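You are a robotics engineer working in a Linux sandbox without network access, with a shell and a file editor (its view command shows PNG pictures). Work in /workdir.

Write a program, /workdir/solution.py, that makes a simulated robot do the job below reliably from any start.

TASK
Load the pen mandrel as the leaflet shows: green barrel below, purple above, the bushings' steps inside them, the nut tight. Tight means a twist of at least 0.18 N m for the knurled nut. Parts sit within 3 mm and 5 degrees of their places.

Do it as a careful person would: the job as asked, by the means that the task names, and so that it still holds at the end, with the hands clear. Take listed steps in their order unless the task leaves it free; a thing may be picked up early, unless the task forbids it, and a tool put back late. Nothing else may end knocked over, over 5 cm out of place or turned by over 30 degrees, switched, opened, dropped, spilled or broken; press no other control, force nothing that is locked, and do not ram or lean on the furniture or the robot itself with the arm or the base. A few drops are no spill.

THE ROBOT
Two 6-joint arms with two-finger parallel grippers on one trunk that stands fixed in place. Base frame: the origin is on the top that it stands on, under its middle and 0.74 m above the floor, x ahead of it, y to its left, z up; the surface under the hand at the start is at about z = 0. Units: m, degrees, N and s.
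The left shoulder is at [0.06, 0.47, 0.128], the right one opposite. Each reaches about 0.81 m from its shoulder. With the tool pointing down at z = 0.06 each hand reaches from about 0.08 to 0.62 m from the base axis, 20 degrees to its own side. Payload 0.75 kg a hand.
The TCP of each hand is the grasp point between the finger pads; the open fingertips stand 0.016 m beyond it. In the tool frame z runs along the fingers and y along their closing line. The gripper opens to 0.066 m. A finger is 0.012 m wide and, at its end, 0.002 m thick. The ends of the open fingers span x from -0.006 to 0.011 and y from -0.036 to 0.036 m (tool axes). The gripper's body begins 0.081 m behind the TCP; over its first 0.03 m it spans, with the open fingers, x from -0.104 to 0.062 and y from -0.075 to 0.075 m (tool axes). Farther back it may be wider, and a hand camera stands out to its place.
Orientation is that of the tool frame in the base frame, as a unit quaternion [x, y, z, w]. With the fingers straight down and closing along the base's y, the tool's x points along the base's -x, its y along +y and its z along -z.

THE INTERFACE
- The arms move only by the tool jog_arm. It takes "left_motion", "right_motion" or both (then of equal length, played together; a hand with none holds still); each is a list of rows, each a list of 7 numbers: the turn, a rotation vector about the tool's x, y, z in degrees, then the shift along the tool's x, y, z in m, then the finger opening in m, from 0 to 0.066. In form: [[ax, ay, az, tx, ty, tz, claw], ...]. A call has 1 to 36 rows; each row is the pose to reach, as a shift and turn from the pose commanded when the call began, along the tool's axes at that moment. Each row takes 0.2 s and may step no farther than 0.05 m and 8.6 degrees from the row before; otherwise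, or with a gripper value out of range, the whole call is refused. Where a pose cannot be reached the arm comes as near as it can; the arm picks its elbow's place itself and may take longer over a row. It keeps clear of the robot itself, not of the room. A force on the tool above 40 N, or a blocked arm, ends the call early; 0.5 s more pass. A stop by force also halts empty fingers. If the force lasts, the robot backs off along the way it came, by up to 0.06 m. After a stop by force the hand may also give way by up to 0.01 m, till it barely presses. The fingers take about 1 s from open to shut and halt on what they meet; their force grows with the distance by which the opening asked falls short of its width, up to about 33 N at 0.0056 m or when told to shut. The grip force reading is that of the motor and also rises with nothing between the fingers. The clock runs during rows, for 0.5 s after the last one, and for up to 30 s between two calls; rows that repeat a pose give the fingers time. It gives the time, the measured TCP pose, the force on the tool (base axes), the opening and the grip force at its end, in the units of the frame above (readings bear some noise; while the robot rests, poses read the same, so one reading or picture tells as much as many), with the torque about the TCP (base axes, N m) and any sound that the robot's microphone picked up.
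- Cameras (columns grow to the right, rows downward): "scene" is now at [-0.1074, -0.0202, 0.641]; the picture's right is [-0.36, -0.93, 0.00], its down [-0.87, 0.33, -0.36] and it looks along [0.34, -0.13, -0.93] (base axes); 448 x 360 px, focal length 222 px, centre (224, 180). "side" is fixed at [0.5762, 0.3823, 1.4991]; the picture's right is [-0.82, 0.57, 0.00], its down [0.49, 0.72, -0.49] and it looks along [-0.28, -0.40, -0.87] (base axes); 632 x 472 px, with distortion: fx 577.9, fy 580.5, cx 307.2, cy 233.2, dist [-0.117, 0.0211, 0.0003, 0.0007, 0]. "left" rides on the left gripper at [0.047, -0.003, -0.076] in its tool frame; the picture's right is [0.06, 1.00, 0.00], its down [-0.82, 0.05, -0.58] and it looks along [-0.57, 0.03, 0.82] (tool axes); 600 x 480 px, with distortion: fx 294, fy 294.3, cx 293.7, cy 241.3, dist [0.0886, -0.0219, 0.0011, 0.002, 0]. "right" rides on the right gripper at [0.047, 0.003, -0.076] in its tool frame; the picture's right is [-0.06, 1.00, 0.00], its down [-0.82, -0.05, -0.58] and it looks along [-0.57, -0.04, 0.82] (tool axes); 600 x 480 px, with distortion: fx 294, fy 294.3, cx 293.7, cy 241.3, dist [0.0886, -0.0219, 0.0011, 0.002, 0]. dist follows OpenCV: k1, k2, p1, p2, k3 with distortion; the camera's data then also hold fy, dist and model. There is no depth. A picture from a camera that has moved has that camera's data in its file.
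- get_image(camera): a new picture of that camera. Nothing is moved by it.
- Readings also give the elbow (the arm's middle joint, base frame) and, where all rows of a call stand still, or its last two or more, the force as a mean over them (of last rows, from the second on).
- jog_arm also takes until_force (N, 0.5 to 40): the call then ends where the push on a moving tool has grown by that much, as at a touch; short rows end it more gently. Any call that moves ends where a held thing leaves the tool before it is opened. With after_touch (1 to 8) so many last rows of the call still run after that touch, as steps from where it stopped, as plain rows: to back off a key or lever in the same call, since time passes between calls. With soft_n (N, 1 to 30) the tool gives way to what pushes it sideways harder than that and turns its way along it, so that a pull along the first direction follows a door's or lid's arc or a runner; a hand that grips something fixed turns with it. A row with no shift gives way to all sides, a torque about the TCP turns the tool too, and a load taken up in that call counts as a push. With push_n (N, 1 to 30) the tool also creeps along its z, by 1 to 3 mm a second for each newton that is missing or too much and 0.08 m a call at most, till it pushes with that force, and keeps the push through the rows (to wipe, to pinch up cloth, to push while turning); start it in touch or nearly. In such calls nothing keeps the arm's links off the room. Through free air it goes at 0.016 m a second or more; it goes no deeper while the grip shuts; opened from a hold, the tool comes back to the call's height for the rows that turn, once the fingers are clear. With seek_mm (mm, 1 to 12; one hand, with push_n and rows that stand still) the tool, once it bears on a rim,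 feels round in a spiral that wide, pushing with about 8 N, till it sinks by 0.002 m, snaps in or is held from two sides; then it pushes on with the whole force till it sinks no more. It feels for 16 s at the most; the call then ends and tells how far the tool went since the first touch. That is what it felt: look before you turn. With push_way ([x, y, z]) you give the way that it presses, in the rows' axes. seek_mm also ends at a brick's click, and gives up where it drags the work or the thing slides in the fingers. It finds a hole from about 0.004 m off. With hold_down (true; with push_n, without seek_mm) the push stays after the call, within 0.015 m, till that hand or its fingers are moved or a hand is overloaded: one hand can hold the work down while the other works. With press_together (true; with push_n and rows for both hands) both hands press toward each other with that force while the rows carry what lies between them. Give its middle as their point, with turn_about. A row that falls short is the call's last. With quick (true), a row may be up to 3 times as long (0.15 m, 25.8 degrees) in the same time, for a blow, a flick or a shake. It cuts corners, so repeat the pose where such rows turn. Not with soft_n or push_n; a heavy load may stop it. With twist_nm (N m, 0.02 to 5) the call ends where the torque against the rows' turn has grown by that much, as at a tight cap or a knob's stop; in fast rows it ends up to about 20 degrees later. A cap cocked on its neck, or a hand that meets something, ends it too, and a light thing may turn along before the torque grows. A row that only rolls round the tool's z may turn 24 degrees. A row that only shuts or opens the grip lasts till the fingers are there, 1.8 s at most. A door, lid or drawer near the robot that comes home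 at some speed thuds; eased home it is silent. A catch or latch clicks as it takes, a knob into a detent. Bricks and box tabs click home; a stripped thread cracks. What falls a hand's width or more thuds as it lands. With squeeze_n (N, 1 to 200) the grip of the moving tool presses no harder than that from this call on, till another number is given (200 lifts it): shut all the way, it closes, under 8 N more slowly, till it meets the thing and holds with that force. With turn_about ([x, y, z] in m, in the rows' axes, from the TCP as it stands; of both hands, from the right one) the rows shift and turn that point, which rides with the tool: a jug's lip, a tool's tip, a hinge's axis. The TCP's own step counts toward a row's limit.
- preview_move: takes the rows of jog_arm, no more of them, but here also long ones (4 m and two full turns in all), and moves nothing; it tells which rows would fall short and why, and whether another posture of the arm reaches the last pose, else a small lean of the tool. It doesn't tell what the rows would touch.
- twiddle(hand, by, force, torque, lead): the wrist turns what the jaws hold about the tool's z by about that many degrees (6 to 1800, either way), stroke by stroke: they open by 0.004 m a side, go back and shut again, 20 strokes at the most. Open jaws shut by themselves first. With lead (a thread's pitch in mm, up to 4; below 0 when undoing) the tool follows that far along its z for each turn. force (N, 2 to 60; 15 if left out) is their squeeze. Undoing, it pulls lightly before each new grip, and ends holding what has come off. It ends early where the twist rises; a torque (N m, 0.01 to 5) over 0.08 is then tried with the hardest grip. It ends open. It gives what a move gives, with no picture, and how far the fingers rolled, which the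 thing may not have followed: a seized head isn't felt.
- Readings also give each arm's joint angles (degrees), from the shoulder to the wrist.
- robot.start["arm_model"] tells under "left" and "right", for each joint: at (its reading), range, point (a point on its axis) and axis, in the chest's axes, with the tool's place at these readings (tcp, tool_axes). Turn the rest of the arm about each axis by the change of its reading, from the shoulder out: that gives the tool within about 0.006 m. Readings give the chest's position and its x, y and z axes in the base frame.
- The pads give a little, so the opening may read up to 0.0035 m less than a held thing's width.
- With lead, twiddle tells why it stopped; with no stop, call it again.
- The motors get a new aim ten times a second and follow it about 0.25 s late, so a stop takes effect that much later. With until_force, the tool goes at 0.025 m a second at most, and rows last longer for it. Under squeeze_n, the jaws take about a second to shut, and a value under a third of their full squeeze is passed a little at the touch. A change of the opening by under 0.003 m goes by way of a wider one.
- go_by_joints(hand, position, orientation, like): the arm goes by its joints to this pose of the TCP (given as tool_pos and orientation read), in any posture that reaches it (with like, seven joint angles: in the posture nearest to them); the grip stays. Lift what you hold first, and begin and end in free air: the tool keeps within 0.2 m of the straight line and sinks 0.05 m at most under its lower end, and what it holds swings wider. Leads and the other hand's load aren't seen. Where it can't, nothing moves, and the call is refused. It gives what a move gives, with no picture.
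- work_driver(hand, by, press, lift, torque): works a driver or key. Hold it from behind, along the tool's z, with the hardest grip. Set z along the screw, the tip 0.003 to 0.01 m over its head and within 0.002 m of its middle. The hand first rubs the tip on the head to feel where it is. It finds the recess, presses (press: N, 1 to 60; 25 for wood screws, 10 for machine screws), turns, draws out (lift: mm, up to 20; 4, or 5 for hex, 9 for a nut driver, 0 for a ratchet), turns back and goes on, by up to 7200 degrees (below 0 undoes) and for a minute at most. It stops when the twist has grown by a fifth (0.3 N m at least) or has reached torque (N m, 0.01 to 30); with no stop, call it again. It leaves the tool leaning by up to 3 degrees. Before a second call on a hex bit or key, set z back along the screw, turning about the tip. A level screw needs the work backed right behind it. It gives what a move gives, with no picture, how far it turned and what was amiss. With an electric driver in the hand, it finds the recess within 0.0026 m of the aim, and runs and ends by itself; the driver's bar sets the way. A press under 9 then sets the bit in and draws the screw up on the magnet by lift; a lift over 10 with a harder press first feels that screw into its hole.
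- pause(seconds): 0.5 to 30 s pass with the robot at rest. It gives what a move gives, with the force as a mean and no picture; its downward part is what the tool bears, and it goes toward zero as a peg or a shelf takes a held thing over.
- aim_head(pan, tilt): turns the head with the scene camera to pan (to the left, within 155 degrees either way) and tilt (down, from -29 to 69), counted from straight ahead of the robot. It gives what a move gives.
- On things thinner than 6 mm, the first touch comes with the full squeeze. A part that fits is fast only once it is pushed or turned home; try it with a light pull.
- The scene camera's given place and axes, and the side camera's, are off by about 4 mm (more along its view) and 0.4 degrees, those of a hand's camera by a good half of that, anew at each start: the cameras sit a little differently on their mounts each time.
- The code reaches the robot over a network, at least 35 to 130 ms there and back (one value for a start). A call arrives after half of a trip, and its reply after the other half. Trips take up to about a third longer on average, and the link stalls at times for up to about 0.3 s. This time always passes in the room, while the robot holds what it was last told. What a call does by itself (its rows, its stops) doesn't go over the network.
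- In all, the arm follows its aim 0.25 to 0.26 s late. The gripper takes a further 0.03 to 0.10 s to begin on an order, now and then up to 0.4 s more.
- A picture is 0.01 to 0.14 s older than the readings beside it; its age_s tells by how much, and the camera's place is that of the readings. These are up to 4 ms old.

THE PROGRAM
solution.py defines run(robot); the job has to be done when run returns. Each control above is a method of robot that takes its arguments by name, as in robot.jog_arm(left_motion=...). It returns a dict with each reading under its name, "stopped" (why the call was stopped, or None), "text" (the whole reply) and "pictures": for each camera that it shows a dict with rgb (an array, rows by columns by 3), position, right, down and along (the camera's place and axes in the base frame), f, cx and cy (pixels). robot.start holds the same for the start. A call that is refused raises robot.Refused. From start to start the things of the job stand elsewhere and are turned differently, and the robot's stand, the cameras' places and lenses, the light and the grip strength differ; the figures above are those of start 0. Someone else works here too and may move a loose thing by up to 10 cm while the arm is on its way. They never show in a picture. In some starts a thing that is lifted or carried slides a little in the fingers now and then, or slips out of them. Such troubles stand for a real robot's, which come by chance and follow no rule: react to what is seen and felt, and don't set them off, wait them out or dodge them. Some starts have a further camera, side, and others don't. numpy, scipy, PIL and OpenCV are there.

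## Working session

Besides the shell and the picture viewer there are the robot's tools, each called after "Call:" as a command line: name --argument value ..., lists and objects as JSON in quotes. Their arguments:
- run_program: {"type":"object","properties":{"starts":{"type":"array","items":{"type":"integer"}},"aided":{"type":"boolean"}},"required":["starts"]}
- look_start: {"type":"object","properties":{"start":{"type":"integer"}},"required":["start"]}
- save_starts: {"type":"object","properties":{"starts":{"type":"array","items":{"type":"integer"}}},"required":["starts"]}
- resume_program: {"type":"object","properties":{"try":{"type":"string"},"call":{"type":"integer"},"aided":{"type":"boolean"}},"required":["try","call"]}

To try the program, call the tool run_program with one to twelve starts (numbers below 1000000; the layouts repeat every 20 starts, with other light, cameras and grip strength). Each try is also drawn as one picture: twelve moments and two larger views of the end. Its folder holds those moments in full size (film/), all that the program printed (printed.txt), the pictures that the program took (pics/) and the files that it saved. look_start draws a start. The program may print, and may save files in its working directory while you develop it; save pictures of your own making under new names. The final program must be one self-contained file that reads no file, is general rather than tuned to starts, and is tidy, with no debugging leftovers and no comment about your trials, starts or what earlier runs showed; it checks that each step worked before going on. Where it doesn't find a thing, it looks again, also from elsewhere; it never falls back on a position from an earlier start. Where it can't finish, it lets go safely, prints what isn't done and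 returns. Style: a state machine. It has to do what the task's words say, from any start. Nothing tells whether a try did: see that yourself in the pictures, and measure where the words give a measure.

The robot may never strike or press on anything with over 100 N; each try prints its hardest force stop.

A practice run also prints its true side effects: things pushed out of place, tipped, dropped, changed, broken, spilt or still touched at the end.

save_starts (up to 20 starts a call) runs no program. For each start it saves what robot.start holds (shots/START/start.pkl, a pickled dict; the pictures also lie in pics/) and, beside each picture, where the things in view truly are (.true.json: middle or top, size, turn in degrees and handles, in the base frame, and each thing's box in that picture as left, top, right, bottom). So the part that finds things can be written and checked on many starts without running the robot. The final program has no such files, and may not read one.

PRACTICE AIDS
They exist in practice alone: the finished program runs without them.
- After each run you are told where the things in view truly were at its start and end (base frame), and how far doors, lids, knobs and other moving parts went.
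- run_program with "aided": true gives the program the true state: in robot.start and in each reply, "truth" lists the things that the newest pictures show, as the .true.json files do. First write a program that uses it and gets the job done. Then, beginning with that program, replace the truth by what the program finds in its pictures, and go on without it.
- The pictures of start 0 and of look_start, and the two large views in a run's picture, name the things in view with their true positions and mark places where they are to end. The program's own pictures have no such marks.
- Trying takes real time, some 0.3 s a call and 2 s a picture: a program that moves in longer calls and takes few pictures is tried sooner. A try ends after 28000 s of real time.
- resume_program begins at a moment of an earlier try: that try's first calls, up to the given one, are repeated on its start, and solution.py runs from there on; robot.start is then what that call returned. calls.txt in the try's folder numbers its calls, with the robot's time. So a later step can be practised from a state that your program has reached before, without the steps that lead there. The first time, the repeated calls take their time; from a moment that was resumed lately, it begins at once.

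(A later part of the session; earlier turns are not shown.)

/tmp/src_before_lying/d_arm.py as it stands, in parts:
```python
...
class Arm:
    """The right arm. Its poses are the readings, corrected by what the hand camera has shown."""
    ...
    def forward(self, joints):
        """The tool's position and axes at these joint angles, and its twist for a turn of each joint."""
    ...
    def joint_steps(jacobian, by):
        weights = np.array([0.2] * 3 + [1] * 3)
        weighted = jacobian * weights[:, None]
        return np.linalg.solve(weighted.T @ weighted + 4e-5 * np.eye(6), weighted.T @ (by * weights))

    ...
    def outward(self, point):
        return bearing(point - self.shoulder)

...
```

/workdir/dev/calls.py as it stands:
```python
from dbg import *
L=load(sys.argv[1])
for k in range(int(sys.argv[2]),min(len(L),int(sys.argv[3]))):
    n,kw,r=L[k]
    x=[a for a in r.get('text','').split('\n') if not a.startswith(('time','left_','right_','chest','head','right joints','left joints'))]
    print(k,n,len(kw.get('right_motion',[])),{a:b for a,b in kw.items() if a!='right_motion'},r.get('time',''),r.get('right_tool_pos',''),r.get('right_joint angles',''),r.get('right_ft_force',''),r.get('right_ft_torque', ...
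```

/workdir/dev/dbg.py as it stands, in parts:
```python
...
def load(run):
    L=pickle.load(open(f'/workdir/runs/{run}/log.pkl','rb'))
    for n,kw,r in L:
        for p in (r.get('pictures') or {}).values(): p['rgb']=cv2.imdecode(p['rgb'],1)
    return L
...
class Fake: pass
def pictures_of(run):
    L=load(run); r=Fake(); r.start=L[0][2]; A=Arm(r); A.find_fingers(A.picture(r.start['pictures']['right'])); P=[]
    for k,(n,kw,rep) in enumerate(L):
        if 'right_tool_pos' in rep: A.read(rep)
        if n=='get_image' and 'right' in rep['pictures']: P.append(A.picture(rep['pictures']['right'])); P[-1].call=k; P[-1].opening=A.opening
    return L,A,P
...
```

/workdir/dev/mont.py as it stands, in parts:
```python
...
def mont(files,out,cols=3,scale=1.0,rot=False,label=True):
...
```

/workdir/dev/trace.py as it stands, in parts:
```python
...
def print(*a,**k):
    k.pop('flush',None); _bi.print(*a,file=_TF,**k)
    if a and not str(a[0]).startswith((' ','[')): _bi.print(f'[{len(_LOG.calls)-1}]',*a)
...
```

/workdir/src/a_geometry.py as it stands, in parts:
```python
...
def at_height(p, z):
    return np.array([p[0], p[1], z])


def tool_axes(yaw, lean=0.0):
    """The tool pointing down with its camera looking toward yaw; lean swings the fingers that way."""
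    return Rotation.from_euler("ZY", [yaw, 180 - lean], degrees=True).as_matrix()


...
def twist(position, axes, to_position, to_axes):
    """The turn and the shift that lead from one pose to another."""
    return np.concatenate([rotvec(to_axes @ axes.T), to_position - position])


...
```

Call:
run_program --starts '[85,86]'

```text
start 85: the program ran to its end; ended at 7 s after 71 calls; force stops 0; side effects: none; picture: runs/021_start85/film.png
truly, at the start (base frame, m): black spacer middle [0.165, -0.12, 0.024], turned 90.0 degrees; end bushing middle [0.165, -0.4, 0.025], turned 90.0 degrees; green pen barrel middle [0.235, -0.37, 0.041], turned 90.0 degrees; double bushing middle [0.165, 0.0, 0.03], turned 90.0 degrees; purple pen barrel middle [0.235, -0.09, 0.036], turned 90.0 degrees; end bushing middle [0.165, -0.06, 0.027], turned 90.0 degrees; black spacer middle [0.165, -0.34, 0.024], turned 90.0 degrees; knurled nut middle [0.2, -0.46, 0.023], turned -90.0 degrees; mandrel leaflet middle [0.429, -0.304, 0.133], turned -82.0 degrees; blue t-shirt middle [0.342, 0.233, 0.031]; red t-shirt middle [0.668, -0.323, 0.031]; mandrel stand middle [0.2, -0.23, 0.126], turned -90.0 degrees; mandrel parts board middle [0.2, -0.23, 0.013], turned -90.0 degrees; folded green t-shirt middle [0.095, 0.195, 0.031], turned -89.0 degrees; folded green t-shirt middle [0.105, 0.199, 0.01], turned -91.0 degrees
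truly, at the end (base frame, m): black spacer middle [0.165, -0.12, 0.024], turned 90.0 degrees; end bushing middle [0.165, -0.4, 0.025], turned 90.0 degrees; green pen barrel middle [0.235, -0.37, 0.041], turned 90.0 degrees; double bushing middle [0.165, 0.0, 0.03], turned 90.0 degrees; purple pen barrel middle [0.235, -0.09, 0.036], turned 90.0 degrees; end bushing middle [0.165, -0.06, 0.027], turned 90.0 degrees; black spacer middle [0.165, -0.34, 0.024], turned 90.0 degrees; knurled nut middle [0.2, -0.46, 0.023], turned -90.0 degrees; mandrel stand middle [0.2, -0.23, 0.126], turned -90.0 degrees; mandrel leaflet middle [0.429, -0.304, 0.133], turned -82.0 degrees; mandrel parts board middle [0.2, -0.23, 0.013], turned -90.0 degrees; blue t-shirt middle [0.342, 0.233, 0.031]; folded green t-shirt middle [0.095, 0.195, 0.031], turned -89.0 degrees; folded green t-shirt middle [0.105, 0.199, 0.01], turned -91.0 degrees
[1] z (0.02, 0.028, 0.036, 0.045, 0.055, 0.07, 0.085, 0.1, 0.12, 0.15)
[11] bear33 lean 0 ['135.0', '133.5', '127.5', '124.5', '123.0', '121.5', '118.5', '<99', '<99', '<99']
[21] bear33 lean -8 ['126.0', '124.5', '120.0', '120.0', '120.0', '120.0', '120.0', '<99', '<99', '<99']
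[31] bear33 lean -16 ['118.5', '118.5', '120.0', '121.5', '121.5', '121.5', '121.5', '<99', '<99', '<99']
[41] bear33 lean -22 ['117.0', '118.5', '120.0', '121.5', '121.5', '123.0', '123.0', '<99', '<99', '<99']
[51] bear33 lean -28 ['115.5', '118.5', '121.5', '123.0', '123.0', '123.0', '123.0', '<99', '<99', '<99']
[61] bear33 lean -35 ['114.0', '118.5', '123.0', '123.0', '123.0', '123.0', '123.0', '<99', '<99', '<99']
[71] bear33 lean -45 ['112.5', '118.5', '123.0', '123.0', '123.0', '123.0', '121.5', '<99', '<99', '<99']

start 86: the program ran to its end; ended at 6 s after 81 calls; force stops 0; side effects: none; picture: runs/021_start86/film.png
truly, at the start (base frame, m): black spacer middle [0.165, -0.12, 0.024], turned 90.0 degrees; end bushing middle [0.165, -0.4, 0.025], turned 90.0 degrees; green pen barrel middle [0.235, -0.37, 0.041], turned 90.0 degrees; double bushing middle [0.165, 0.0, 0.03], turned 90.0 degrees; purple pen barrel middle [0.235, -0.09, 0.036], turned 90.0 degrees; end bushing middle [0.165, -0.06, 0.027], turned 90.0 degrees; black spacer middle [0.165, -0.34, 0.024], turned 90.0 degrees; knurled nut middle [0.2, -0.46, 0.023], turned -90.0 degrees; mandrel leaflet middle [0.436, -0.315, 0.133], turned -97.0 degrees; blue t-shirt middle [0.342, 0.233, 0.031]; mandrel stand middle [0.2, -0.23, 0.126], turned -90.0 degrees; red t-shirt middle [0.668, -0.323, 0.031]; mandrel parts board middle [0.2, -0.23, 0.013], turned -90.0 degrees; folded green t-shirt middle [0.095, 0.195, 0.031], turned -89.0 degrees; folded green t-shirt middle [0.105, 0.199, 0.01], turned -91.0 degrees
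truly, at the end (base frame, m): black spacer middle [0.165, -0.12, 0.024], turned 90.0 degrees; end bushing middle [0.165, -0.4, 0.025], turned 90.0 degrees; green pen barrel middle [0.235, -0.37, 0.041], turned 90.0 degrees; double bushing middle [0.165, 0.0, 0.03], turned 90.0 degrees; purple pen barrel middle [0.235, -0.09, 0.036], turned 90.0 degrees; end bushing middle [0.165, -0.06, 0.027], turned 90.0 degrees; black spacer middle [0.165, -0.34, 0.024], turned 90.0 degrees; knurled nut middle [0.2, -0.46, 0.023], turned -90.0 degrees; mandrel stand middle [0.2, -0.23, 0.126], turned -90.0 degrees; mandrel parts board middle [0.2, -0.23, 0.013], turned -90.0 degrees; mandrel leaflet middle [0.436, -0.315, 0.133], turned -97.0 degrees; blue t-shirt middle [0.342, 0.233, 0.031]; folded green t-shirt middle [0.095, 0.195, 0.031], turned -89.0 degrees; folded green t-shirt middle [0.105, 0.199, 0.01], turned -91.0 degrees
[1] z (0.02, 0.028, 0.036, 0.045, 0.055, 0.07, 0.085, 0.1, 0.12, 0.15)
[11] bear33 lean-16 swing -20 ['132.0', '130.5', '130.5', '132.0', '132.0', '132.0', '132.0', '<99', '<99', '<99']
[21] bear33 lean-16 swing -10 ['126.0', '126.0', '126.0', '127.5', '127.5', '129.0', '129.0', '<99', '<99', '<99']
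[31] bear33 lean-16 swing 10 ['124.5', '124.5', '126.0', '126.0', '126.0', '127.5', '127.5', '<99', '<99', '<99']
[41] bear33 lean-16 swing 20 ['130.5', '129.0', '130.5', '130.5', '130.5', '132.0', '132.0', '<99', '<99', '<99']
[51] bear 0 lean-16 ['120.0', '120.0', '120.0', '121.5', '121.5', '121.5', '121.5', '<99', '<99', '<99']
[61] bear 25 lean-16 ['121.5', '121.5', '123.0', '124.5', '124.5', '124.5', '124.5', '<99', '<99', '<99']
[71] bear 40 lean-16 ['121.5', '123.0', '123.0', '124.5', '124.5', '124.5', '124.5', '<99', '<99', '<99']
[81] bear 70 lean-16 ['115.5', '114.0', '115.5', '117.0', '117.0', '117.0', '117.0', '<99', '<99', '<99']
```

```bash
cd /workdir && for s in 82 83 84; do echo "=== $s"; awk '/TEST drop/{p=45} p>0{print; p--}' runs/020_start$s/trace.txt | grep -v "scene Scene\|recover\|get_clear\|take_stock\|   rod \|squeeze_n\|until_force" | awk '!/^       \[/ || /L-?[0-9]/' | cut -c1-210 | head -62; done
```

```text
=== 82
  TEST drop lower end bushing [ 0.1876 -0.3919  0.1782]
   [162] {} p [ 0.1881 -0.3919  0.1796] f [-0.1, 0.5, -4.5] tz -0.01 w 0.045 ['heard: thud']
test: dropped
      truth: [ 0.2  -0.23] yaw -90.0 black spacer [0.0, 0.0] z[0.05, 0.07] t0
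      rise lower end bushing None
[166] t=170.8 search lower end bushing
[196] t=207.3 choose lower end bushing
[196] t=207.3 approach lower end bushing
      hold swing -3 lean 0 edge 0.0 
      locate lower end bushing 0.65 by [0.6 0.3 0.4]
      locate upper end bushing 0.47 by [-1.3 -0.5 -0.3]
      locate double bushing 0.59 by [-0.9 -0.8 -0.6]
      locate black spacer 0.35 by [-1.4  0.2 -0.2]
[199] t=243.1 pick_up lower end bushing
      locate lower end bushing 0.60 by [0.2 0.2 0.1]
      settle True [ 0.1 -0.1 -0.2  0.3  0.6 -0.4]
      r_read 0.1424 [ 31.2 -27.9 156.7   2.2  51.4   1.7]
[204] t=250.3 carry lower end bushing
      held 0.78 foot by [ 0.1  0.  -0.2] axis [ 0.1 -0. ] -> [-0.6  0. ]
      truth: [ 0.2  -0.23] yaw -90.0 end bushing [1.0, 3.0] z[0.274, 0.295] t0; black spacer [0.0, 0.0] z[0.05, 0.07] t0
[206] t=254.3 thread lower end bushing
      settle True [-0.4  0.3  0.2  0.1  0.3 -0.4]
      down_to 0.2300 left -1.5
      down_to 0.2190 left 0.8
[211] t=262.1 lower lower end bushing
[211] t=262.1 lean_to lower end bushing
      down_to 0.1746 left -0.2
  TEST drop upper end bushing [ 0.1723 -0.0655  0.1198]
test: dropped
      truth: [ 0.2  -0.23] yaw -90.0 end bushing [0.0, 1.0] z[0.07, 0.091] t0; green pen barrel [0.0, 1.0] z[0.084, 0.138] t0; double bushing [0.0, 1.0] z[0.131, 0.159] t0; purple pen barrel [0.0, 1.0] z[0.152,
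      rise upper end bushing None
[320] t=445.0 search upper end bushing
[350] t=481.7 choose upper end bushing
[350] t=481.7 approach upper end bushing
      hold swing 0 lean 0 edge 0.0 
      locate upper end bushing 0.68 by [1.1 2.3 0.1]
      locate black spacer 0.58 by [0.9 1.1 0.2]
[353] t=515.9 pick_up upper end bushing
      locate upper end bushing 0.53 by [0.4 0.5 0.8]
      settle True [ 0.3  0.1  0.2 -0.5 -0.4 -0.4]
      r_read 0.4175 [74.3 19.9 98.6  2.2 61.8 -1.1]
[359] t=522.8 carry upper end bushing
      held 0.79 foot by [ 3.3 -0.1 -6. ] axis [0.1 0. ] -> [-1.8  0.1]
      truth: [ 0.2  -0.23] yaw -90.0 green pen barrel [0.0, 1.0] z[0.084, 0.138] t0; double bushing [0.0, 1.0] z[0.131, 0.159] t0; purple pen barrel [0.0, 1.0] z[0.152, 0.196] t0; end bushing [-3.0, -5.0] z[0.2
[361] t=526.8 thread upper end bushing
      settle True [-0.1  0.1  0.1 -0.3  0.1  0.9]
      down_to 0.2300 left -0.1
      down_to 0.2190 left -1.2
[369] t=536.9 lower upper end bushing
      down_to 0.1900 left 1.4
[370] t=538.8 let_go upper end bushing
[372] t=542.0 check upper end bushing
      truth: [ 0.2  -0.23] yaw -90.0 end bushing [0.0, 1.0] z[0.07, 0.091] t0; green pen barrel [0.0, 1.0] z[0.084, 0.138] t0; double bushing [0.0, 1.0] z[0.131, 0.159] t0; purple pen barrel [0.0, 0.0] z[0.152,
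      rise upper end bushing 0.2
[374] t=545.8 finish black spacer
Not done: black spacer, knurled nut
=== 83
  TEST drop green barrel [ 0.2398 -0.3709  0.1962]
   [156] {} p [ 0.2403 -0.3714  0.197 ] f [1.3, -0.4, -4.9] tz 0.02 w 0.0455 ['heard: thud']
test: dropped
      truth: [ 0.2  -0.23] yaw -90.0 end bushing [0.0, 1.0] z[0.07, 0.091] t0; black spacer [0.0, 1.0] z[0.05, 0.07] t0
      rise green barrel None
[160] t=219.9 search green barrel
       [ 0.2674 -0.3993  0.0242] L137 {'green barrel': 0.64}
[190] t=256.1 choose green barrel
[190] t=256.1 approach green barrel
      NO HOLD swing 180 lean -15 edge -0.5 LIES -62
what was taken for the green barrel is out of reach
[190] t=256.1 choose green barrel
no green barrel is to be had
      truth: [ 0.2  -0.23] yaw -90.0 end bushing [0.0, 1.0] z[0.07, 0.091] t0; black spacer [0.0, 1.0] z[0.05, 0.07] t0
      rise green barrel None
[194] t=293.7 search green barrel
       [ 0.2679 -0.3992  0.0242] L137 {'green barrel': 0.7}
[226] t=340.4 choose green barrel
[226] t=340.4 approach green barrel
      NO HOLD swing 180 lean -15 edge -0.5 LIES -62
what was taken for the green barrel is out of reach
[226] t=340.4 choose green barrel
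=== 84
  TEST drop black spacer [ 0.1696 -0.3398  0.1797]
   [38] {} p [ 0.1695 -0.3395  0.1804] f [-1.0, -1.8, -1.7] tz -0.02 w 0.0456 ['heard: thud']
test: dropped
      truth: [ 0.2  -0.23] yaw -90.0 
      rise black spacer None
[42] t=115.9 search black spacer
[72] t=153.6 choose black spacer
[72] t=153.6 approach black spacer
      NO HOLD swing 9 lean -16 edge 5.0 
what was taken for the black spacer is out of reach
[72] t=153.6 choose black spacer
[72] t=153.6 approach black spacer
      NO HOLD swing 9 lean -16 edge 5.0 
what was taken for the black spacer is out of reach
[72] t=153.6 choose black spacer
[72] t=153.6 approach black spacer
      hold swing -20 lean 0 edge 0.0 
      locate black spacer 0.73 by [0.1 0.4 0.1]
      locate upper end bushing 0.40 by [-2.7 -4.3  0.1]
      locate lower end bushing 0.36 by [ 0.9 -1.8 -0.1]
      locate double bushing 0.36 by [-2.2 -2.3  0. ]
[75] t=188.4 pick_up black spacer
      locate black spacer 0.66 by [-0.5 -0.1  0.6]
      settle True [ 0.1 -0.3 -0.3  0.4 -0.1 -0.2]
      r_read 0.3623 [ 72.5  12.5 112.9   1.9  55.3  18.6]
[80] t=195.5 carry black spacer
      held 0.77 foot by [-0.2 -0.  -0.7] axis [0.3 0. ] -> [2.7 0. ]
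      truth: [ 0.2  -0.23] yaw -90.0 black spacer [0.0, -2.0] z[0.27, 0.29] t0
  TEST drop double bushing [ 0.1629 -0.0455  0.1921]
   [282] {} p [ 0.163  -0.0458  0.1939] f [1.2, 5.1, -0.9] tz -0.04 w 0.045 ['heard: thud']
test: dropped
      truth: [ 0.2  -0.23] yaw -90.0 black spacer [0.0, 0.0] z[0.05, 0.07] t0; end bushing [0.0, 0.0] z[0.07, 0.091] t0; green pen barrel [0.0, 0.0] z[0.084, 0.138] t0
      rise double bushing None
[286] t=372.5 search double bushing
       [ 0.1411 -0.0173  0.0217] L116 {'double bushing': 0.4, 'upper end bushing': 0.33, 'black spacer': 0.32}
[316] t=410.3 choose double bushing
[316] t=410.3 approach double bushing
      hold swing 0 lean -15 edge -0.5 LIES 36
      locate double bushing 0.57 by [-0.4  0.   0.6]
      locate upper end bushing 0.38 by [3.9 6.8 0.1]
      locate black spacer 0.43 by [ 4.1  7.9 -0. ]
[321] t=445.7 pick_up double bushing
      locate double bushing 0.54 by [ 0.  -0.2 -0.1]
      settle False [ 0.3 -0.3 -0.2  4.   0.2  0.5]
      r_read 0.4591 [ 83.4  37.   74.2  -6.1  82.  -30.9]
[333] t=460.2 carry double bushing
   [334] {} p [ 0.1551 -0.0789  0.3065] f [-2.1, -12.2, -8.5] tz 0.04 w 0.0149 ['right hand out of reach, approached as far as the arm can: row 11 (row 11: joint 5 at its end (1 is at the shoulder); short by 0.
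the hand did not get where it was sent
[335] t=464.4 carry double bushing
   [336] {} p [ 0.1528 -0.0822  0.3085] f [-1.5, -10.0, -7.2] tz 0.07 w 0.0149 ['right hand out of reach, approached as far as the arm can: row 3 (row 3: joint 5 at its end (1 is at the shoulder); short by 0.00
the hand did not get where it was sent
[337] t=466.9 carry double bushing
   [338] {} p [ 0.152  -0.0819  0.3082] f [-0.2, -6.2, -5.0] tz 0.05 w 0.0149 ['right hand out of reach, approached as far as the arm can: row 3 (row 3: joint 5 at its end (1 is at the shoulder); short by 0.005
the hand did not get where it was sent
[339] t=469.7 carry double bushing
```

```bash
cd /workdir && grep -n "joint 5" runs/020_start84/trace.txt | head -1 | cut -c100-420; cd dev; python calls.py 020_start84 333 334 | cut -c1-300; cd ..; for s in 88 86; do echo "=== $s"; awk '/TEST drop/{n++} n>1{print}' runs/020_start$s/trace.txt | grep -v "scene Scene\|recover\|get_clear\|take_stock\|   rod \|squeeze_n\|until_force\|truth\|rise \|choose\|approach " | awk '!/^       \[/ || /L-?[0-9]/' | cut -c1-250 | head -44; done;  echo "=== 86a"; awk '/TEST drop/{n++} n==1{print}' runs/020_start86/trace.txt | head -60| grep -v "scene Scene\|recover\|get_clear\|take_stock\|   rod \|squeeze_n\|until_force\|choose\|approach " | awk '!/^       \[/ || /L-?[0-9]/' | cut -c1-200 | head -32
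```

```text
 of reach, approached as far as the arm can: row 11 (row 11: joint 5 at its end (1 is at the shoulder); short by 0.026 m and 0.0 degrees)']
333 jog_arm 5 {} 460.2 [0.1652, -0.0189, 0.0441] [79.9, 36.6, 0.0, 72.3, -7.1, 85.2, -31.0] [1.9, 1.4, -5.1] [0.19, 0.09, -0.05] []
=== 88
  TEST drop purple barrel [ 0.2355 -0.0963  0.1568]
   [320] {} p [ 0.2358 -0.0962  0.1579] f [2.4, 4.9, -2.8] tz 0.02 w 0.0457 ['heard: thud']
test: dropped
[324] t=399.3 search purple barrel
       [ 0.225  -0.1362  0.0242] L90 {'purple barrel': 0.63}
      hold swing 0 lean -22 edge -0.5 LIES 26
   [357] {} p [ 0.2246 -0.1247  0.291 ] f [-5.4, -11.4, -8.0] tz 0.04 w 0.0338 ['right hand out of reach, approached as far as the arm can: row 9 (row 9: joint 5 at its end (1 is at the shoulder); short by 0.004 m and 2.0 degrees)']
the hand did not get where it was sent
[361] t=471.4 search purple barrel
       [ 0.2245 -0.1363  0.0242] L90 {'purple barrel': 0.66}
      NO HOLD swing 0 lean -15 edge -0.5 LIES 26
what was taken for the purple barrel is out of reach
no purple barrel is to be had
[404] t=556.5 search purple barrel
       [ 0.2247 -0.1362  0.0242] L90 {'purple barrel': 0.64}
      hold swing 0 lean -22 edge -0.5 LIES 26
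   [437] {} p [ 0.2248 -0.1248  0.2915] f [-4.7, -10.7, -6.2] tz 0.05 w 0.034 ['right hand out of reach, approached as far as the arm can: row 13 (row 13: joint 5 at its end (1 is at the shoulder); short by 0.004 m and 3.0 degrees)']
the hand did not get where it was sent
[441] t=626.3 search purple barrel
       [ 0.2246 -0.1363  0.0242] L90 {'purple barrel': 0.65}
      hold swing 0 lean -22 edge -0.5 LIES 26
   [475] {} p [ 0.2253 -0.1241  0.2917] f [-5.2, -11.3, -8.8] tz 0.05 w 0.0337 ['right hand out of reach, approached as far as the arm can: row 29 (row 29: joint 5 at its end (1 is at the shoulder); short by 0.004 m and 2.0 degrees)']
the hand did not get where it was sent
[479] t=706.3 search purple barrel
       [ 0.2248 -0.1359  0.0242] L90 {'purple barrel': 0.67}
      hold swing 0 lean -22 edge -0.5 LIES 26
      locate purple barrel 0.81 by [0.9 0.9 0.4]
[514] t=773.9 pick_up purple barrel
      locate purple barrel 0.74 by [ 0.2 -0.   0.5]
      settle True [-0.1  0.2 -0.2 -0.6 -0.5 -0.4]
      r_read 0.3733 [ 68.7  26.6  93.7  -7.8  80.3 -20. ]
[526] t=786.3 carry purple barrel
   [527] {} p [ 0.2257 -0.1292  0.2886] f [-4.8, -11.4, -8.0] tz 0.1 w 0.02 ['right hand out of reach, approached as far as the arm can: row 9 (row 9: joint 5 at its end (1 is at the shoulder); short by 0.035 m and 0.0 degrees)']
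the hand did not get where it was sent
[527] t=788.7 give_up purple barrel
   [528] {} p [ 0.2257 -0.1293  0.2894] f [-5.1, -11.7, -7.8] tz 0.05 w 0.02 ['right hand out of reach, approached as far as the arm can: row 3 (row 3: joint 5 at its end (1 is at the shoulder); short by 0.005 m and 0.0 degrees)']
the hand did not get where it was sent
[528] t=789.9 give_up purple barrel
   [529] {} p [ 0.2265 -0.1295  0.2896] f [-3.2, -5.7, -3.2] tz 0.04 w 0.02 ['right hand out of reach, approached as far as the arm can: row 3 (row 3: joint 5 at its end (1 is at the shoulder); short by 0.004 m and 0.0 degrees)']
the hand did not get where it was sent
[529] t=791.1 give_up purple barrel
   [530] {} p [ 0.2266 -0.1295  0.2897] f [-2.0, -6.6, -5.1] tz 0.03 w 0.02 ['right hand out of reach, approached as far as the arm can: row 3 (row 3: joint 5 at its end (1 is at the shoulder); short by 0.004 m and 0.0 degrees)']
the hand did not get where it was sent
Not done: purple barrel, upper end bushing, black spacer, knurled nut
=== 86
  TEST drop upper end bushing [ 0.1506 -0.0687  0.1755]
   [264] {} p [ 0.1501 -0.0676  0.1786] f [-0.8, -0.2, -4.4] tz 0.0 w 0.0446 ['heard: thud']
test: dropped
[268] t=460.5 search upper end bushing
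       [ 0.3682 -0.0992  0.0077] L93 {'upper end bushing': 0.42}
       [ 0.1191 -0.0487  0.0217] L-80 {'upper end bushing': 0.4, 'black spacer': 0.35}
      NO HOLD swing 0 lean -15 edge -0.5 LIES 43
what was taken for the upper end bushing is out of reach
      hold swing 0 lean -15 edge -0.5 LIES -162
      locate upper end bushing 0.27 by [ 2.  -3.6 -0.1]
      locate black spacer 0.37 by [-3.2 -6.  -0. ]
what was taken for the upper end bushing is not there
no upper end bushing is to be had
[308] t=552.9 search upper end bushing
       [ 0.1206 -0.0548  0.0217] L93 {'upper end bushing': 0.48, 'black spacer': 0.36}
      NO HOLD swing 0 lean -15 edge -0.5 LIES 11
what was taken for the upper end bushing is out of reach
no upper end bushing is to be had
[352] t=645.4 search upper end bushing
       [ 0.1297 -0.0577  0.0217] L3 {'upper end bushing': 0.45, 'black spacer': 0.35}
      hold swing 0 lean -15 edge -0.5 LIES -77
      locate upper end bushing 0.39 by [-5.2  1.2 -0.2]
      locate black spacer 0.31 by [-5.1  1.4  0. ]
what was taken for the upper end bushing is not there
no upper end bushing is to be had
[390] t=727.7 search upper end bushing
       [ 0.1229 -0.0561  0.0217] L60 {'upper end bushing': 0.38, 'black spacer': 0.33}
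       [ 0.1514 -0.2592  0.0237] L43 {'upper end bushing': 0.38}
      hold swing 0 lean -15 edge -0.5 LIES -21
      locate upper end bushing 0.41 by [12.4 -0.1  0. ]
      locate black spacer 0.51 by [-4.9  1.1 -0. ]
[428] t=809.4 pick_up upper end bushing
      locate upper end bushing 0.34 by [ 0.3  1.1 -0.1]
the upper end bushing is not where it was
[434] t=822.0 search upper end bushing
       [ 0.1204 -0.0571  0.0217] L90 {'upper end bushing': 0.39, 'black spacer': 0.36}
      hold swing 0 lean -15 edge -0.5 LIES 8
      locate upper end bushing 0.35 by [-1.2  2.   0. ]
      locate black spacer 0.44 by [-3.1 -4.5 -0.1]
what was taken for the upper end bushing is not there
no upper end bushing is to be had
[471] t=902.4 give_up upper end bushing
Not done: upper end bushing, black spacer, knurled nut
=== 86a
  TEST drop green barrel [ 0.2288 -0.3631  0.1582]
   [130] {} p [ 0.2289 -0.3629  0.16  ] f [-0.6, -0.3, -4.4] tz 0.02 w 0.0445 ['heard: thud']
test: dropped
      truth: [ 0.201 -0.229] yaw -90.0 end bushing [0.0, 0.0] z[0.07, 0.091] t0; black spacer [-1.0, 0.0] z[0.05, 0.07] t0
      rise green barrel None
[134] t=215.8 search green barrel
       [ 0.228  -0.3326  0.0242] L97 {'green barrel': 0.57}
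      hold swing 180 lean -30 edge -0.5 LIES -122
      locate green barrel 0.82 by [-1.7  0.7  1.1]
[168] t=291.2 pick_up green barrel
      locate green barrel 0.81 by [0.1 0.5 0.4]
      settle True [-0.2  0.3 -0.1 -0.3 -0.1  0.2]
      r_read 0.2141 [ 10.1 -13.6 153.5  40.7  44.8  56.3]
[175] t=299.7 carry green barrel
      held 0.74 foot by [ 0.6 -0.2 -0.7] axis [-49.6  -0. ] -> [-49.9  -0.2]
      truth: [ 0.201 -0.229] yaw -90.0 end bushing [0.0, 0.0] z[0.07, 0.091] t0; green pen barrel [2.0, -2.0] z[0.247, 0.302] t179; black spacer [-1.0, 0.0] z[0.05, 0.07] t0
[178] t=309.1 thread green barrel
      settle True [ 0.2  0.1 -0.1 -0.2 -0.5  0.3]
      down_to 0.2300 left 8.5
[181] t=314.9 feel_in green barrel
   [182] {'push_n': 8, 'seek_mm': 4} p [ 0.1942 -0.2321  0.1877] f [-4.0, -4.7, 4.2] tz 0.06 w 0.0197 
[182] t=327.5 lower green barrel
[182] t=327.5 lean_to green barrel
      down_to 0.1581 left -3.5
      down_to 0.0950 left -0.9
      settle True [ 0.  -0.2  0.4 -0.1  0.4 -0.2]
      down_to 0.0850 left 7.4
[193] t=342.3 feel_in green barrel
   [194] {'push_n': 8, 'seek_mm': 3} p [ 0.1949 -0.2267  0.1217] f [-0.5, -3.3, 5.1] tz 0.05 w 0.0189 ['the right tool went since the first touch: [-0.0017, 0.0003, -0.0069]', 'stopped in row 2 (right
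[194] t=345.4 let_go green barrel
[196] t=347.9 check green barrel
      truth: [ 0.201 -0.228] yaw -91.0 end bushing [0.0, 0.0] z[0.07, 0.091] t0; green pen barrel [1.0, 1.0] z[0.084, 0.138] t180; black spacer [0.0, 0.0] z[0.05, 0.07] t0
```

```bash
cd /workdir && grep "scene Scene" runs/020_start86/trace.txt | tail -1; ls runs/020_start86/ov*loc* | tail -12; cat dev/dbg.py | head -40; cat dev/mont.py; grep -n "locate upper" runs/020_start86/trace.txt | tail -7; grep -n "approach upper" runs/020_start86/trace.txt
```

```text
      scene Scene(board=array([ 0.1923, -0.2272,  0.016 ]), yaw=np.float64(90.58597213872189), foot=array([ 0.1919, -0.2272,  0.016 ]), loaded=5)
runs/020_start86/ov018_loc.jpg
runs/020_start86/ov022_loc.jpg
runs/020_start86/ov023_loc.jpg
runs/020_start86/ov024_loc.jpg
runs/020_start86/ov025_loc.jpg
runs/020_start86/ov029_loc.jpg
runs/020_start86/ov030_loc.jpg
runs/020_start86/ov034_loc.jpg
runs/020_start86/ov035_loc.jpg
runs/020_start86/ov036_loc.jpg
runs/020_start86/ov041_loc.jpg
runs/020_start86/ov042_loc.jpg
import sys,glob,pickle
sys.path.insert(0,'/workdir/dev')
src=''.join(open(f).read() for f in sorted(glob.glob('/workdir/src/*.py')))
exec(compile(src,'src','exec'),globals())
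from mont import mont
np.set_printoptions(precision=4, suppress=True, linewidth=200)
def overlay(pic,edges,sc=1,around=None,half=60,col=(0,0,255),im=None,flip=True):
    if im is None:
        im=cv2.resize((255*(pic.rgb[...,::-1]/255.)**.75).astype(np.uint8),None,fx=sc,fy=sc,interpolation=cv2.INTER_CUBIC)
    uv=pic.project(edges[:,:3]); ok=pic.shows(uv)
    for u in (uv[ok]+.5)*sc-.5: cv2.circle(im,(int(round(u[0]*16)),int(round(u[1]*16))),10 if sc<2 else 16,col,-1,cv2.LINE_AA,4)
    if around is not None:
        c=(np.clip(pic.project(around),half,pic.size-half)*sc).astype(int); h=half*sc
        im=im[c[1]-h:c[1]+h,c[0]-h:c[0]+h]
    return im[::-1,::-1].copy() if flip else im
def load(run):
    L=pickle.load(open(f'/workdir/runs/{run}/log.pkl','rb'))
    for n,kw,r in L:
        for p in (r.get('pictures') or {}).values(): p['rgb']=cv2.imdecode(p['rgb'],1)
    return L
def scatter(x,y,c=None,W=300,H=240,title=''):
    im=np.full((H,W,3),255,np.uint8); x=np.asarray(x);y=np.asarray(y); mx=abs(x).max()*1.1+1e-9; my=abs(y).max()*1.1+1e-9
    cv2.line(im,(0,H//2),(W,H//2),(200,)*3); cv2.line(im,(W//2,0),(W//2,H),(200,)*3); cv2.rectangle(im,(0,0),(W-1,H-1),(0,0,0))
    for i in range(len(x)):
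        k=0 if c is None else float(np.clip(c[i],-1,1))
        cv2.circle(im,(int(W/2*(1+x[i]/mx)),int(H/2*(1-y[i]/my))),3,(int(255*max(-k,0)),int(200*(1-abs(k))),int(255*max(k,0))),-1,cv2.LINE_AA)
    cv2.putText(im,f'{title} x{mx:.2f} y{my:.2f}',(3,14),0,.45,(0,0,0)); return im
class Fake: pass
def pictures_of(run):
    L=load(run); r=Fake(); r.start=L[0][2]; A=Arm(r); A.find_fingers(A.picture(r.start['pictures']['right'])); P=[]
    for k,(n,kw,rep) in enumerate(L):
        if 'right_tool_pos' in rep: A.read(rep)
        if n=='get_image' and 'right' in rep['pictures']: P.append(A.picture(rep['pictures']['right'])); P[-1].call=k; P[-1].opening=A.opening
    return L,A,P
def survey_of(run):
    out,b,y,f=pickle.load(open(f'/workdir/runs/{run}/survey.pkl','rb')); sc=Scene(b,y,f); P=[]
    for d in out:
        p=Picture(dict(rgb=d['rgb'],position=d['eye'],right=d['axes'][:,0],down=d['axes'][:,1],along=d['axes'][:,2],f=d['focal'][0],fy=d['focal'][1],cx=d['centre'][0],cy=d['centre'][1],dist=d['dist']))
        p.blocked=d['blocked']; p.balance(sc.board_points()); P.append(p)
    return P,sc
import sys,cv2,numpy as np
def mont(files,out,cols=3,scale=1.0,rot=False,label=True):
    ims=[]
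    for f in files:
        im=cv2.imread(f) if isinstance(f,str) else f
        if rot: im=im[::-1,::-1].copy()
        im=cv2.resize(im,None,fx=scale,fy=scale,interpolation=cv2.INTER_CUBIC if scale>1 else cv2.INTER_AREA)
        if label and isinstance(f,str): cv2.putText(im,f.split('/')[-1][:-4],(3,14),0,0.5,(0,255,255),1)
        ims.append(im)
    H=max(i.shape[0] for i in ims);W=max(i.shape[1] for i in ims)
    rows=(len(ims)+cols-1)//cols
    o=np.zeros((rows*H,cols*W,3),np.uint8)
    for k,i in enumerate(ims): o[k//cols*H:k//cols*H+i.shape[0],k%cols*W:k%cols*W+i.shape[1]]=i
    cv2.imwrite(out,o)
if __name__=='__main__':
    mont(sys.argv[5:],sys.argv[1],int(sys.argv[2]),float(sys.argv[3]),sys.argv[4]=='r')
221:      locate upper end bushing 0.62 by [ 0.2 -0.9 -0.3]
225:      locate upper end bushing 0.54 by [-0.9  0.6 -0.1]
252:      locate upper end bushing 0.27 by [ 2.  -3.6 -0.1]
289:      locate upper end bushing 0.39 by [-5.2  1.2 -0.2]
309:      locate upper end bushing 0.41 by [12.4 -0.1  0. ]
312:      locate upper end bushing 0.34 by [ 0.3  1.1 -0.1]
328:      locate upper end bushing 0.35 by [-1.2  2.   0. ]
219:[254] t=435.7 approach upper end bushing
246:[299] t=498.0 approach upper end bushing
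250:[299] t=498.0 approach upper end bushing
270:[341] t=601.5 approach upper end bushing
287:[383] t=682.1 approach upper end bushing
307:[422] t=770.3 approach upper end bushing
326:[466] t=866.9 approach upper end bushing
```

```bash
cd /workdir/dev && python - <<'E'
from dbg import *
L,A,P=pictures_of('020_start86')
ims=[]
for p in P:
    if p.call>300 and any(abs(p.call-c)<6 and p.call>c for c in (383,422,466,299)) and p.eye[2]<.2:
        im=(255*(p.rgb[::-1,::-1,::-1]/255.)**.75).astype(np.uint8)[60:330,150:450].copy(); cv2.putText(im,str(p.call),(3,14),0,.5,(0,255,255)); ims.append(im)
mont(ims[:6],'/tmp/a.png',3,1.3); print(len(ims))
E
```

```text
3
```

View /tmp/a.png

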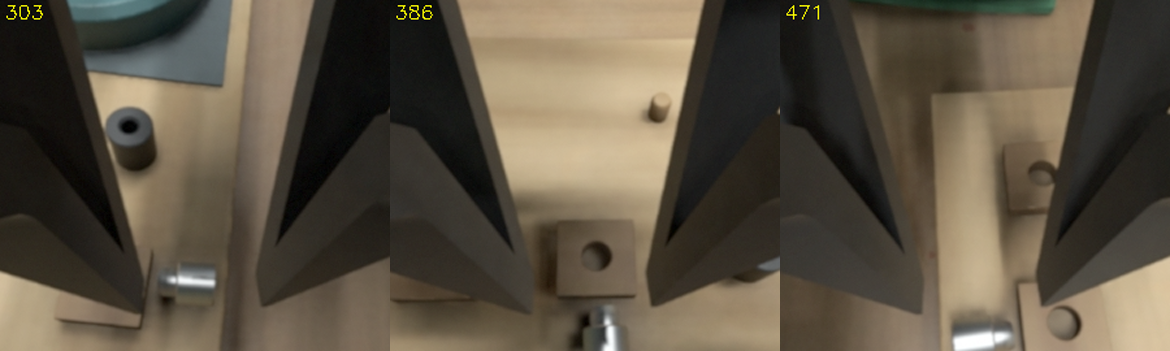

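```bash
cd /workdir/dev && python - <<'E'
from dbg import *
L=load('020_start86'); r=Fake(); r.start=L[0][2]; A=Arm(r)
m=r.start['arm_model']['right']; print(m['range'])
rod=np.array([.2,-.23,0]); yaw=A.outward(rod)
def ik(p,ax,q):
    for _ in range(200):
        P,X,J=A.forward(q); t=twist(P,X,p,ax); q=q+np.clip(A.joint_steps(J,t),-.2,.2)
    return q,np.linalg.norm(t)
for sw in (0,-25):
  for z in (.30,.26,.22,.19):
    q=np.radians([60,0,100,0,60,0]); o=[]
    for lean in (0,30,47,60,70,80,90):
        q,e=ik(at_height(rod,z),tool_axes(yaw+sw,lean),q); o.append(f"{lean}:{np.degrees(q[1:5]).round().astype(int).tolist()}"+('!' if e>1e-3 else ''))
    print(sw,z,' '.join(o[2:]))
E
```

```text
[[-175.0, 175.0], [-104.0, 70.0], [0.0, 0.0], [2.0, 178.0], [-175.0, 175.0], [-105.0, 126.0], [-175.0, 175.0]]
0 0.3 47:[-44, 124, 0, 53] 60:[-50, 134, 0, 37] 70:[-54, 141, 0, 23] 80:[-57, 148, 0, 9] 90:[-57, 155, 0, -8]
0 0.26 47:[-44, 132, 0, 45] 60:[-51, 142, 0, 29] 70:[-54, 149, 0, 16] 80:[-56, 156, -1, 0] 90:[-54, 162, 0, -18]
0 0.22 47:[-44, 140, 0, 38] 60:[-50, 149, 0, 21] 70:[-52, 156, 0, 7] 80:[-52, 162, 0, -10] 90:[-47, 168, 0, -32]
0 0.19 47:[-43, 145, 0, 31] 60:[-48, 154, 0, 14] 70:[-49, 161, 1, -2] 80:[-47, 167, 0, -21] 90:[-37, 172, 0, -45]
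-25 0.3 47:[-38, 121, -36, 66] 60:[-42, 130, -54, 62] 70:[-44, 137, -69, 62] 80:[-44, 144, -83, 64] 90:[-42, 150, -98, 67]
-25 0.26 47:[-39, 129, -39, 60] 60:[-42, 138, -58, 58] 70:[-43, 144, -73, 59] 80:[-41, 150, -88, 63] 90:[-38, 156, -102, 69]
-25 0.22 47:[-38, 137, -42, 54] 60:[-40, 145, -63, 54] 70:[-40, 151, -79, 57] 80:[-36, 156, -94, 63] 90:[-30, 161, -106, 72]
-25 0.19 47:[-37, 142, -46, 49] 60:[-38, 150, -68, 51] 70:[-36, 155, -85, 56] 80:[-30, 160, -99, 64] 90:[-21, 164, -110, 76]
```

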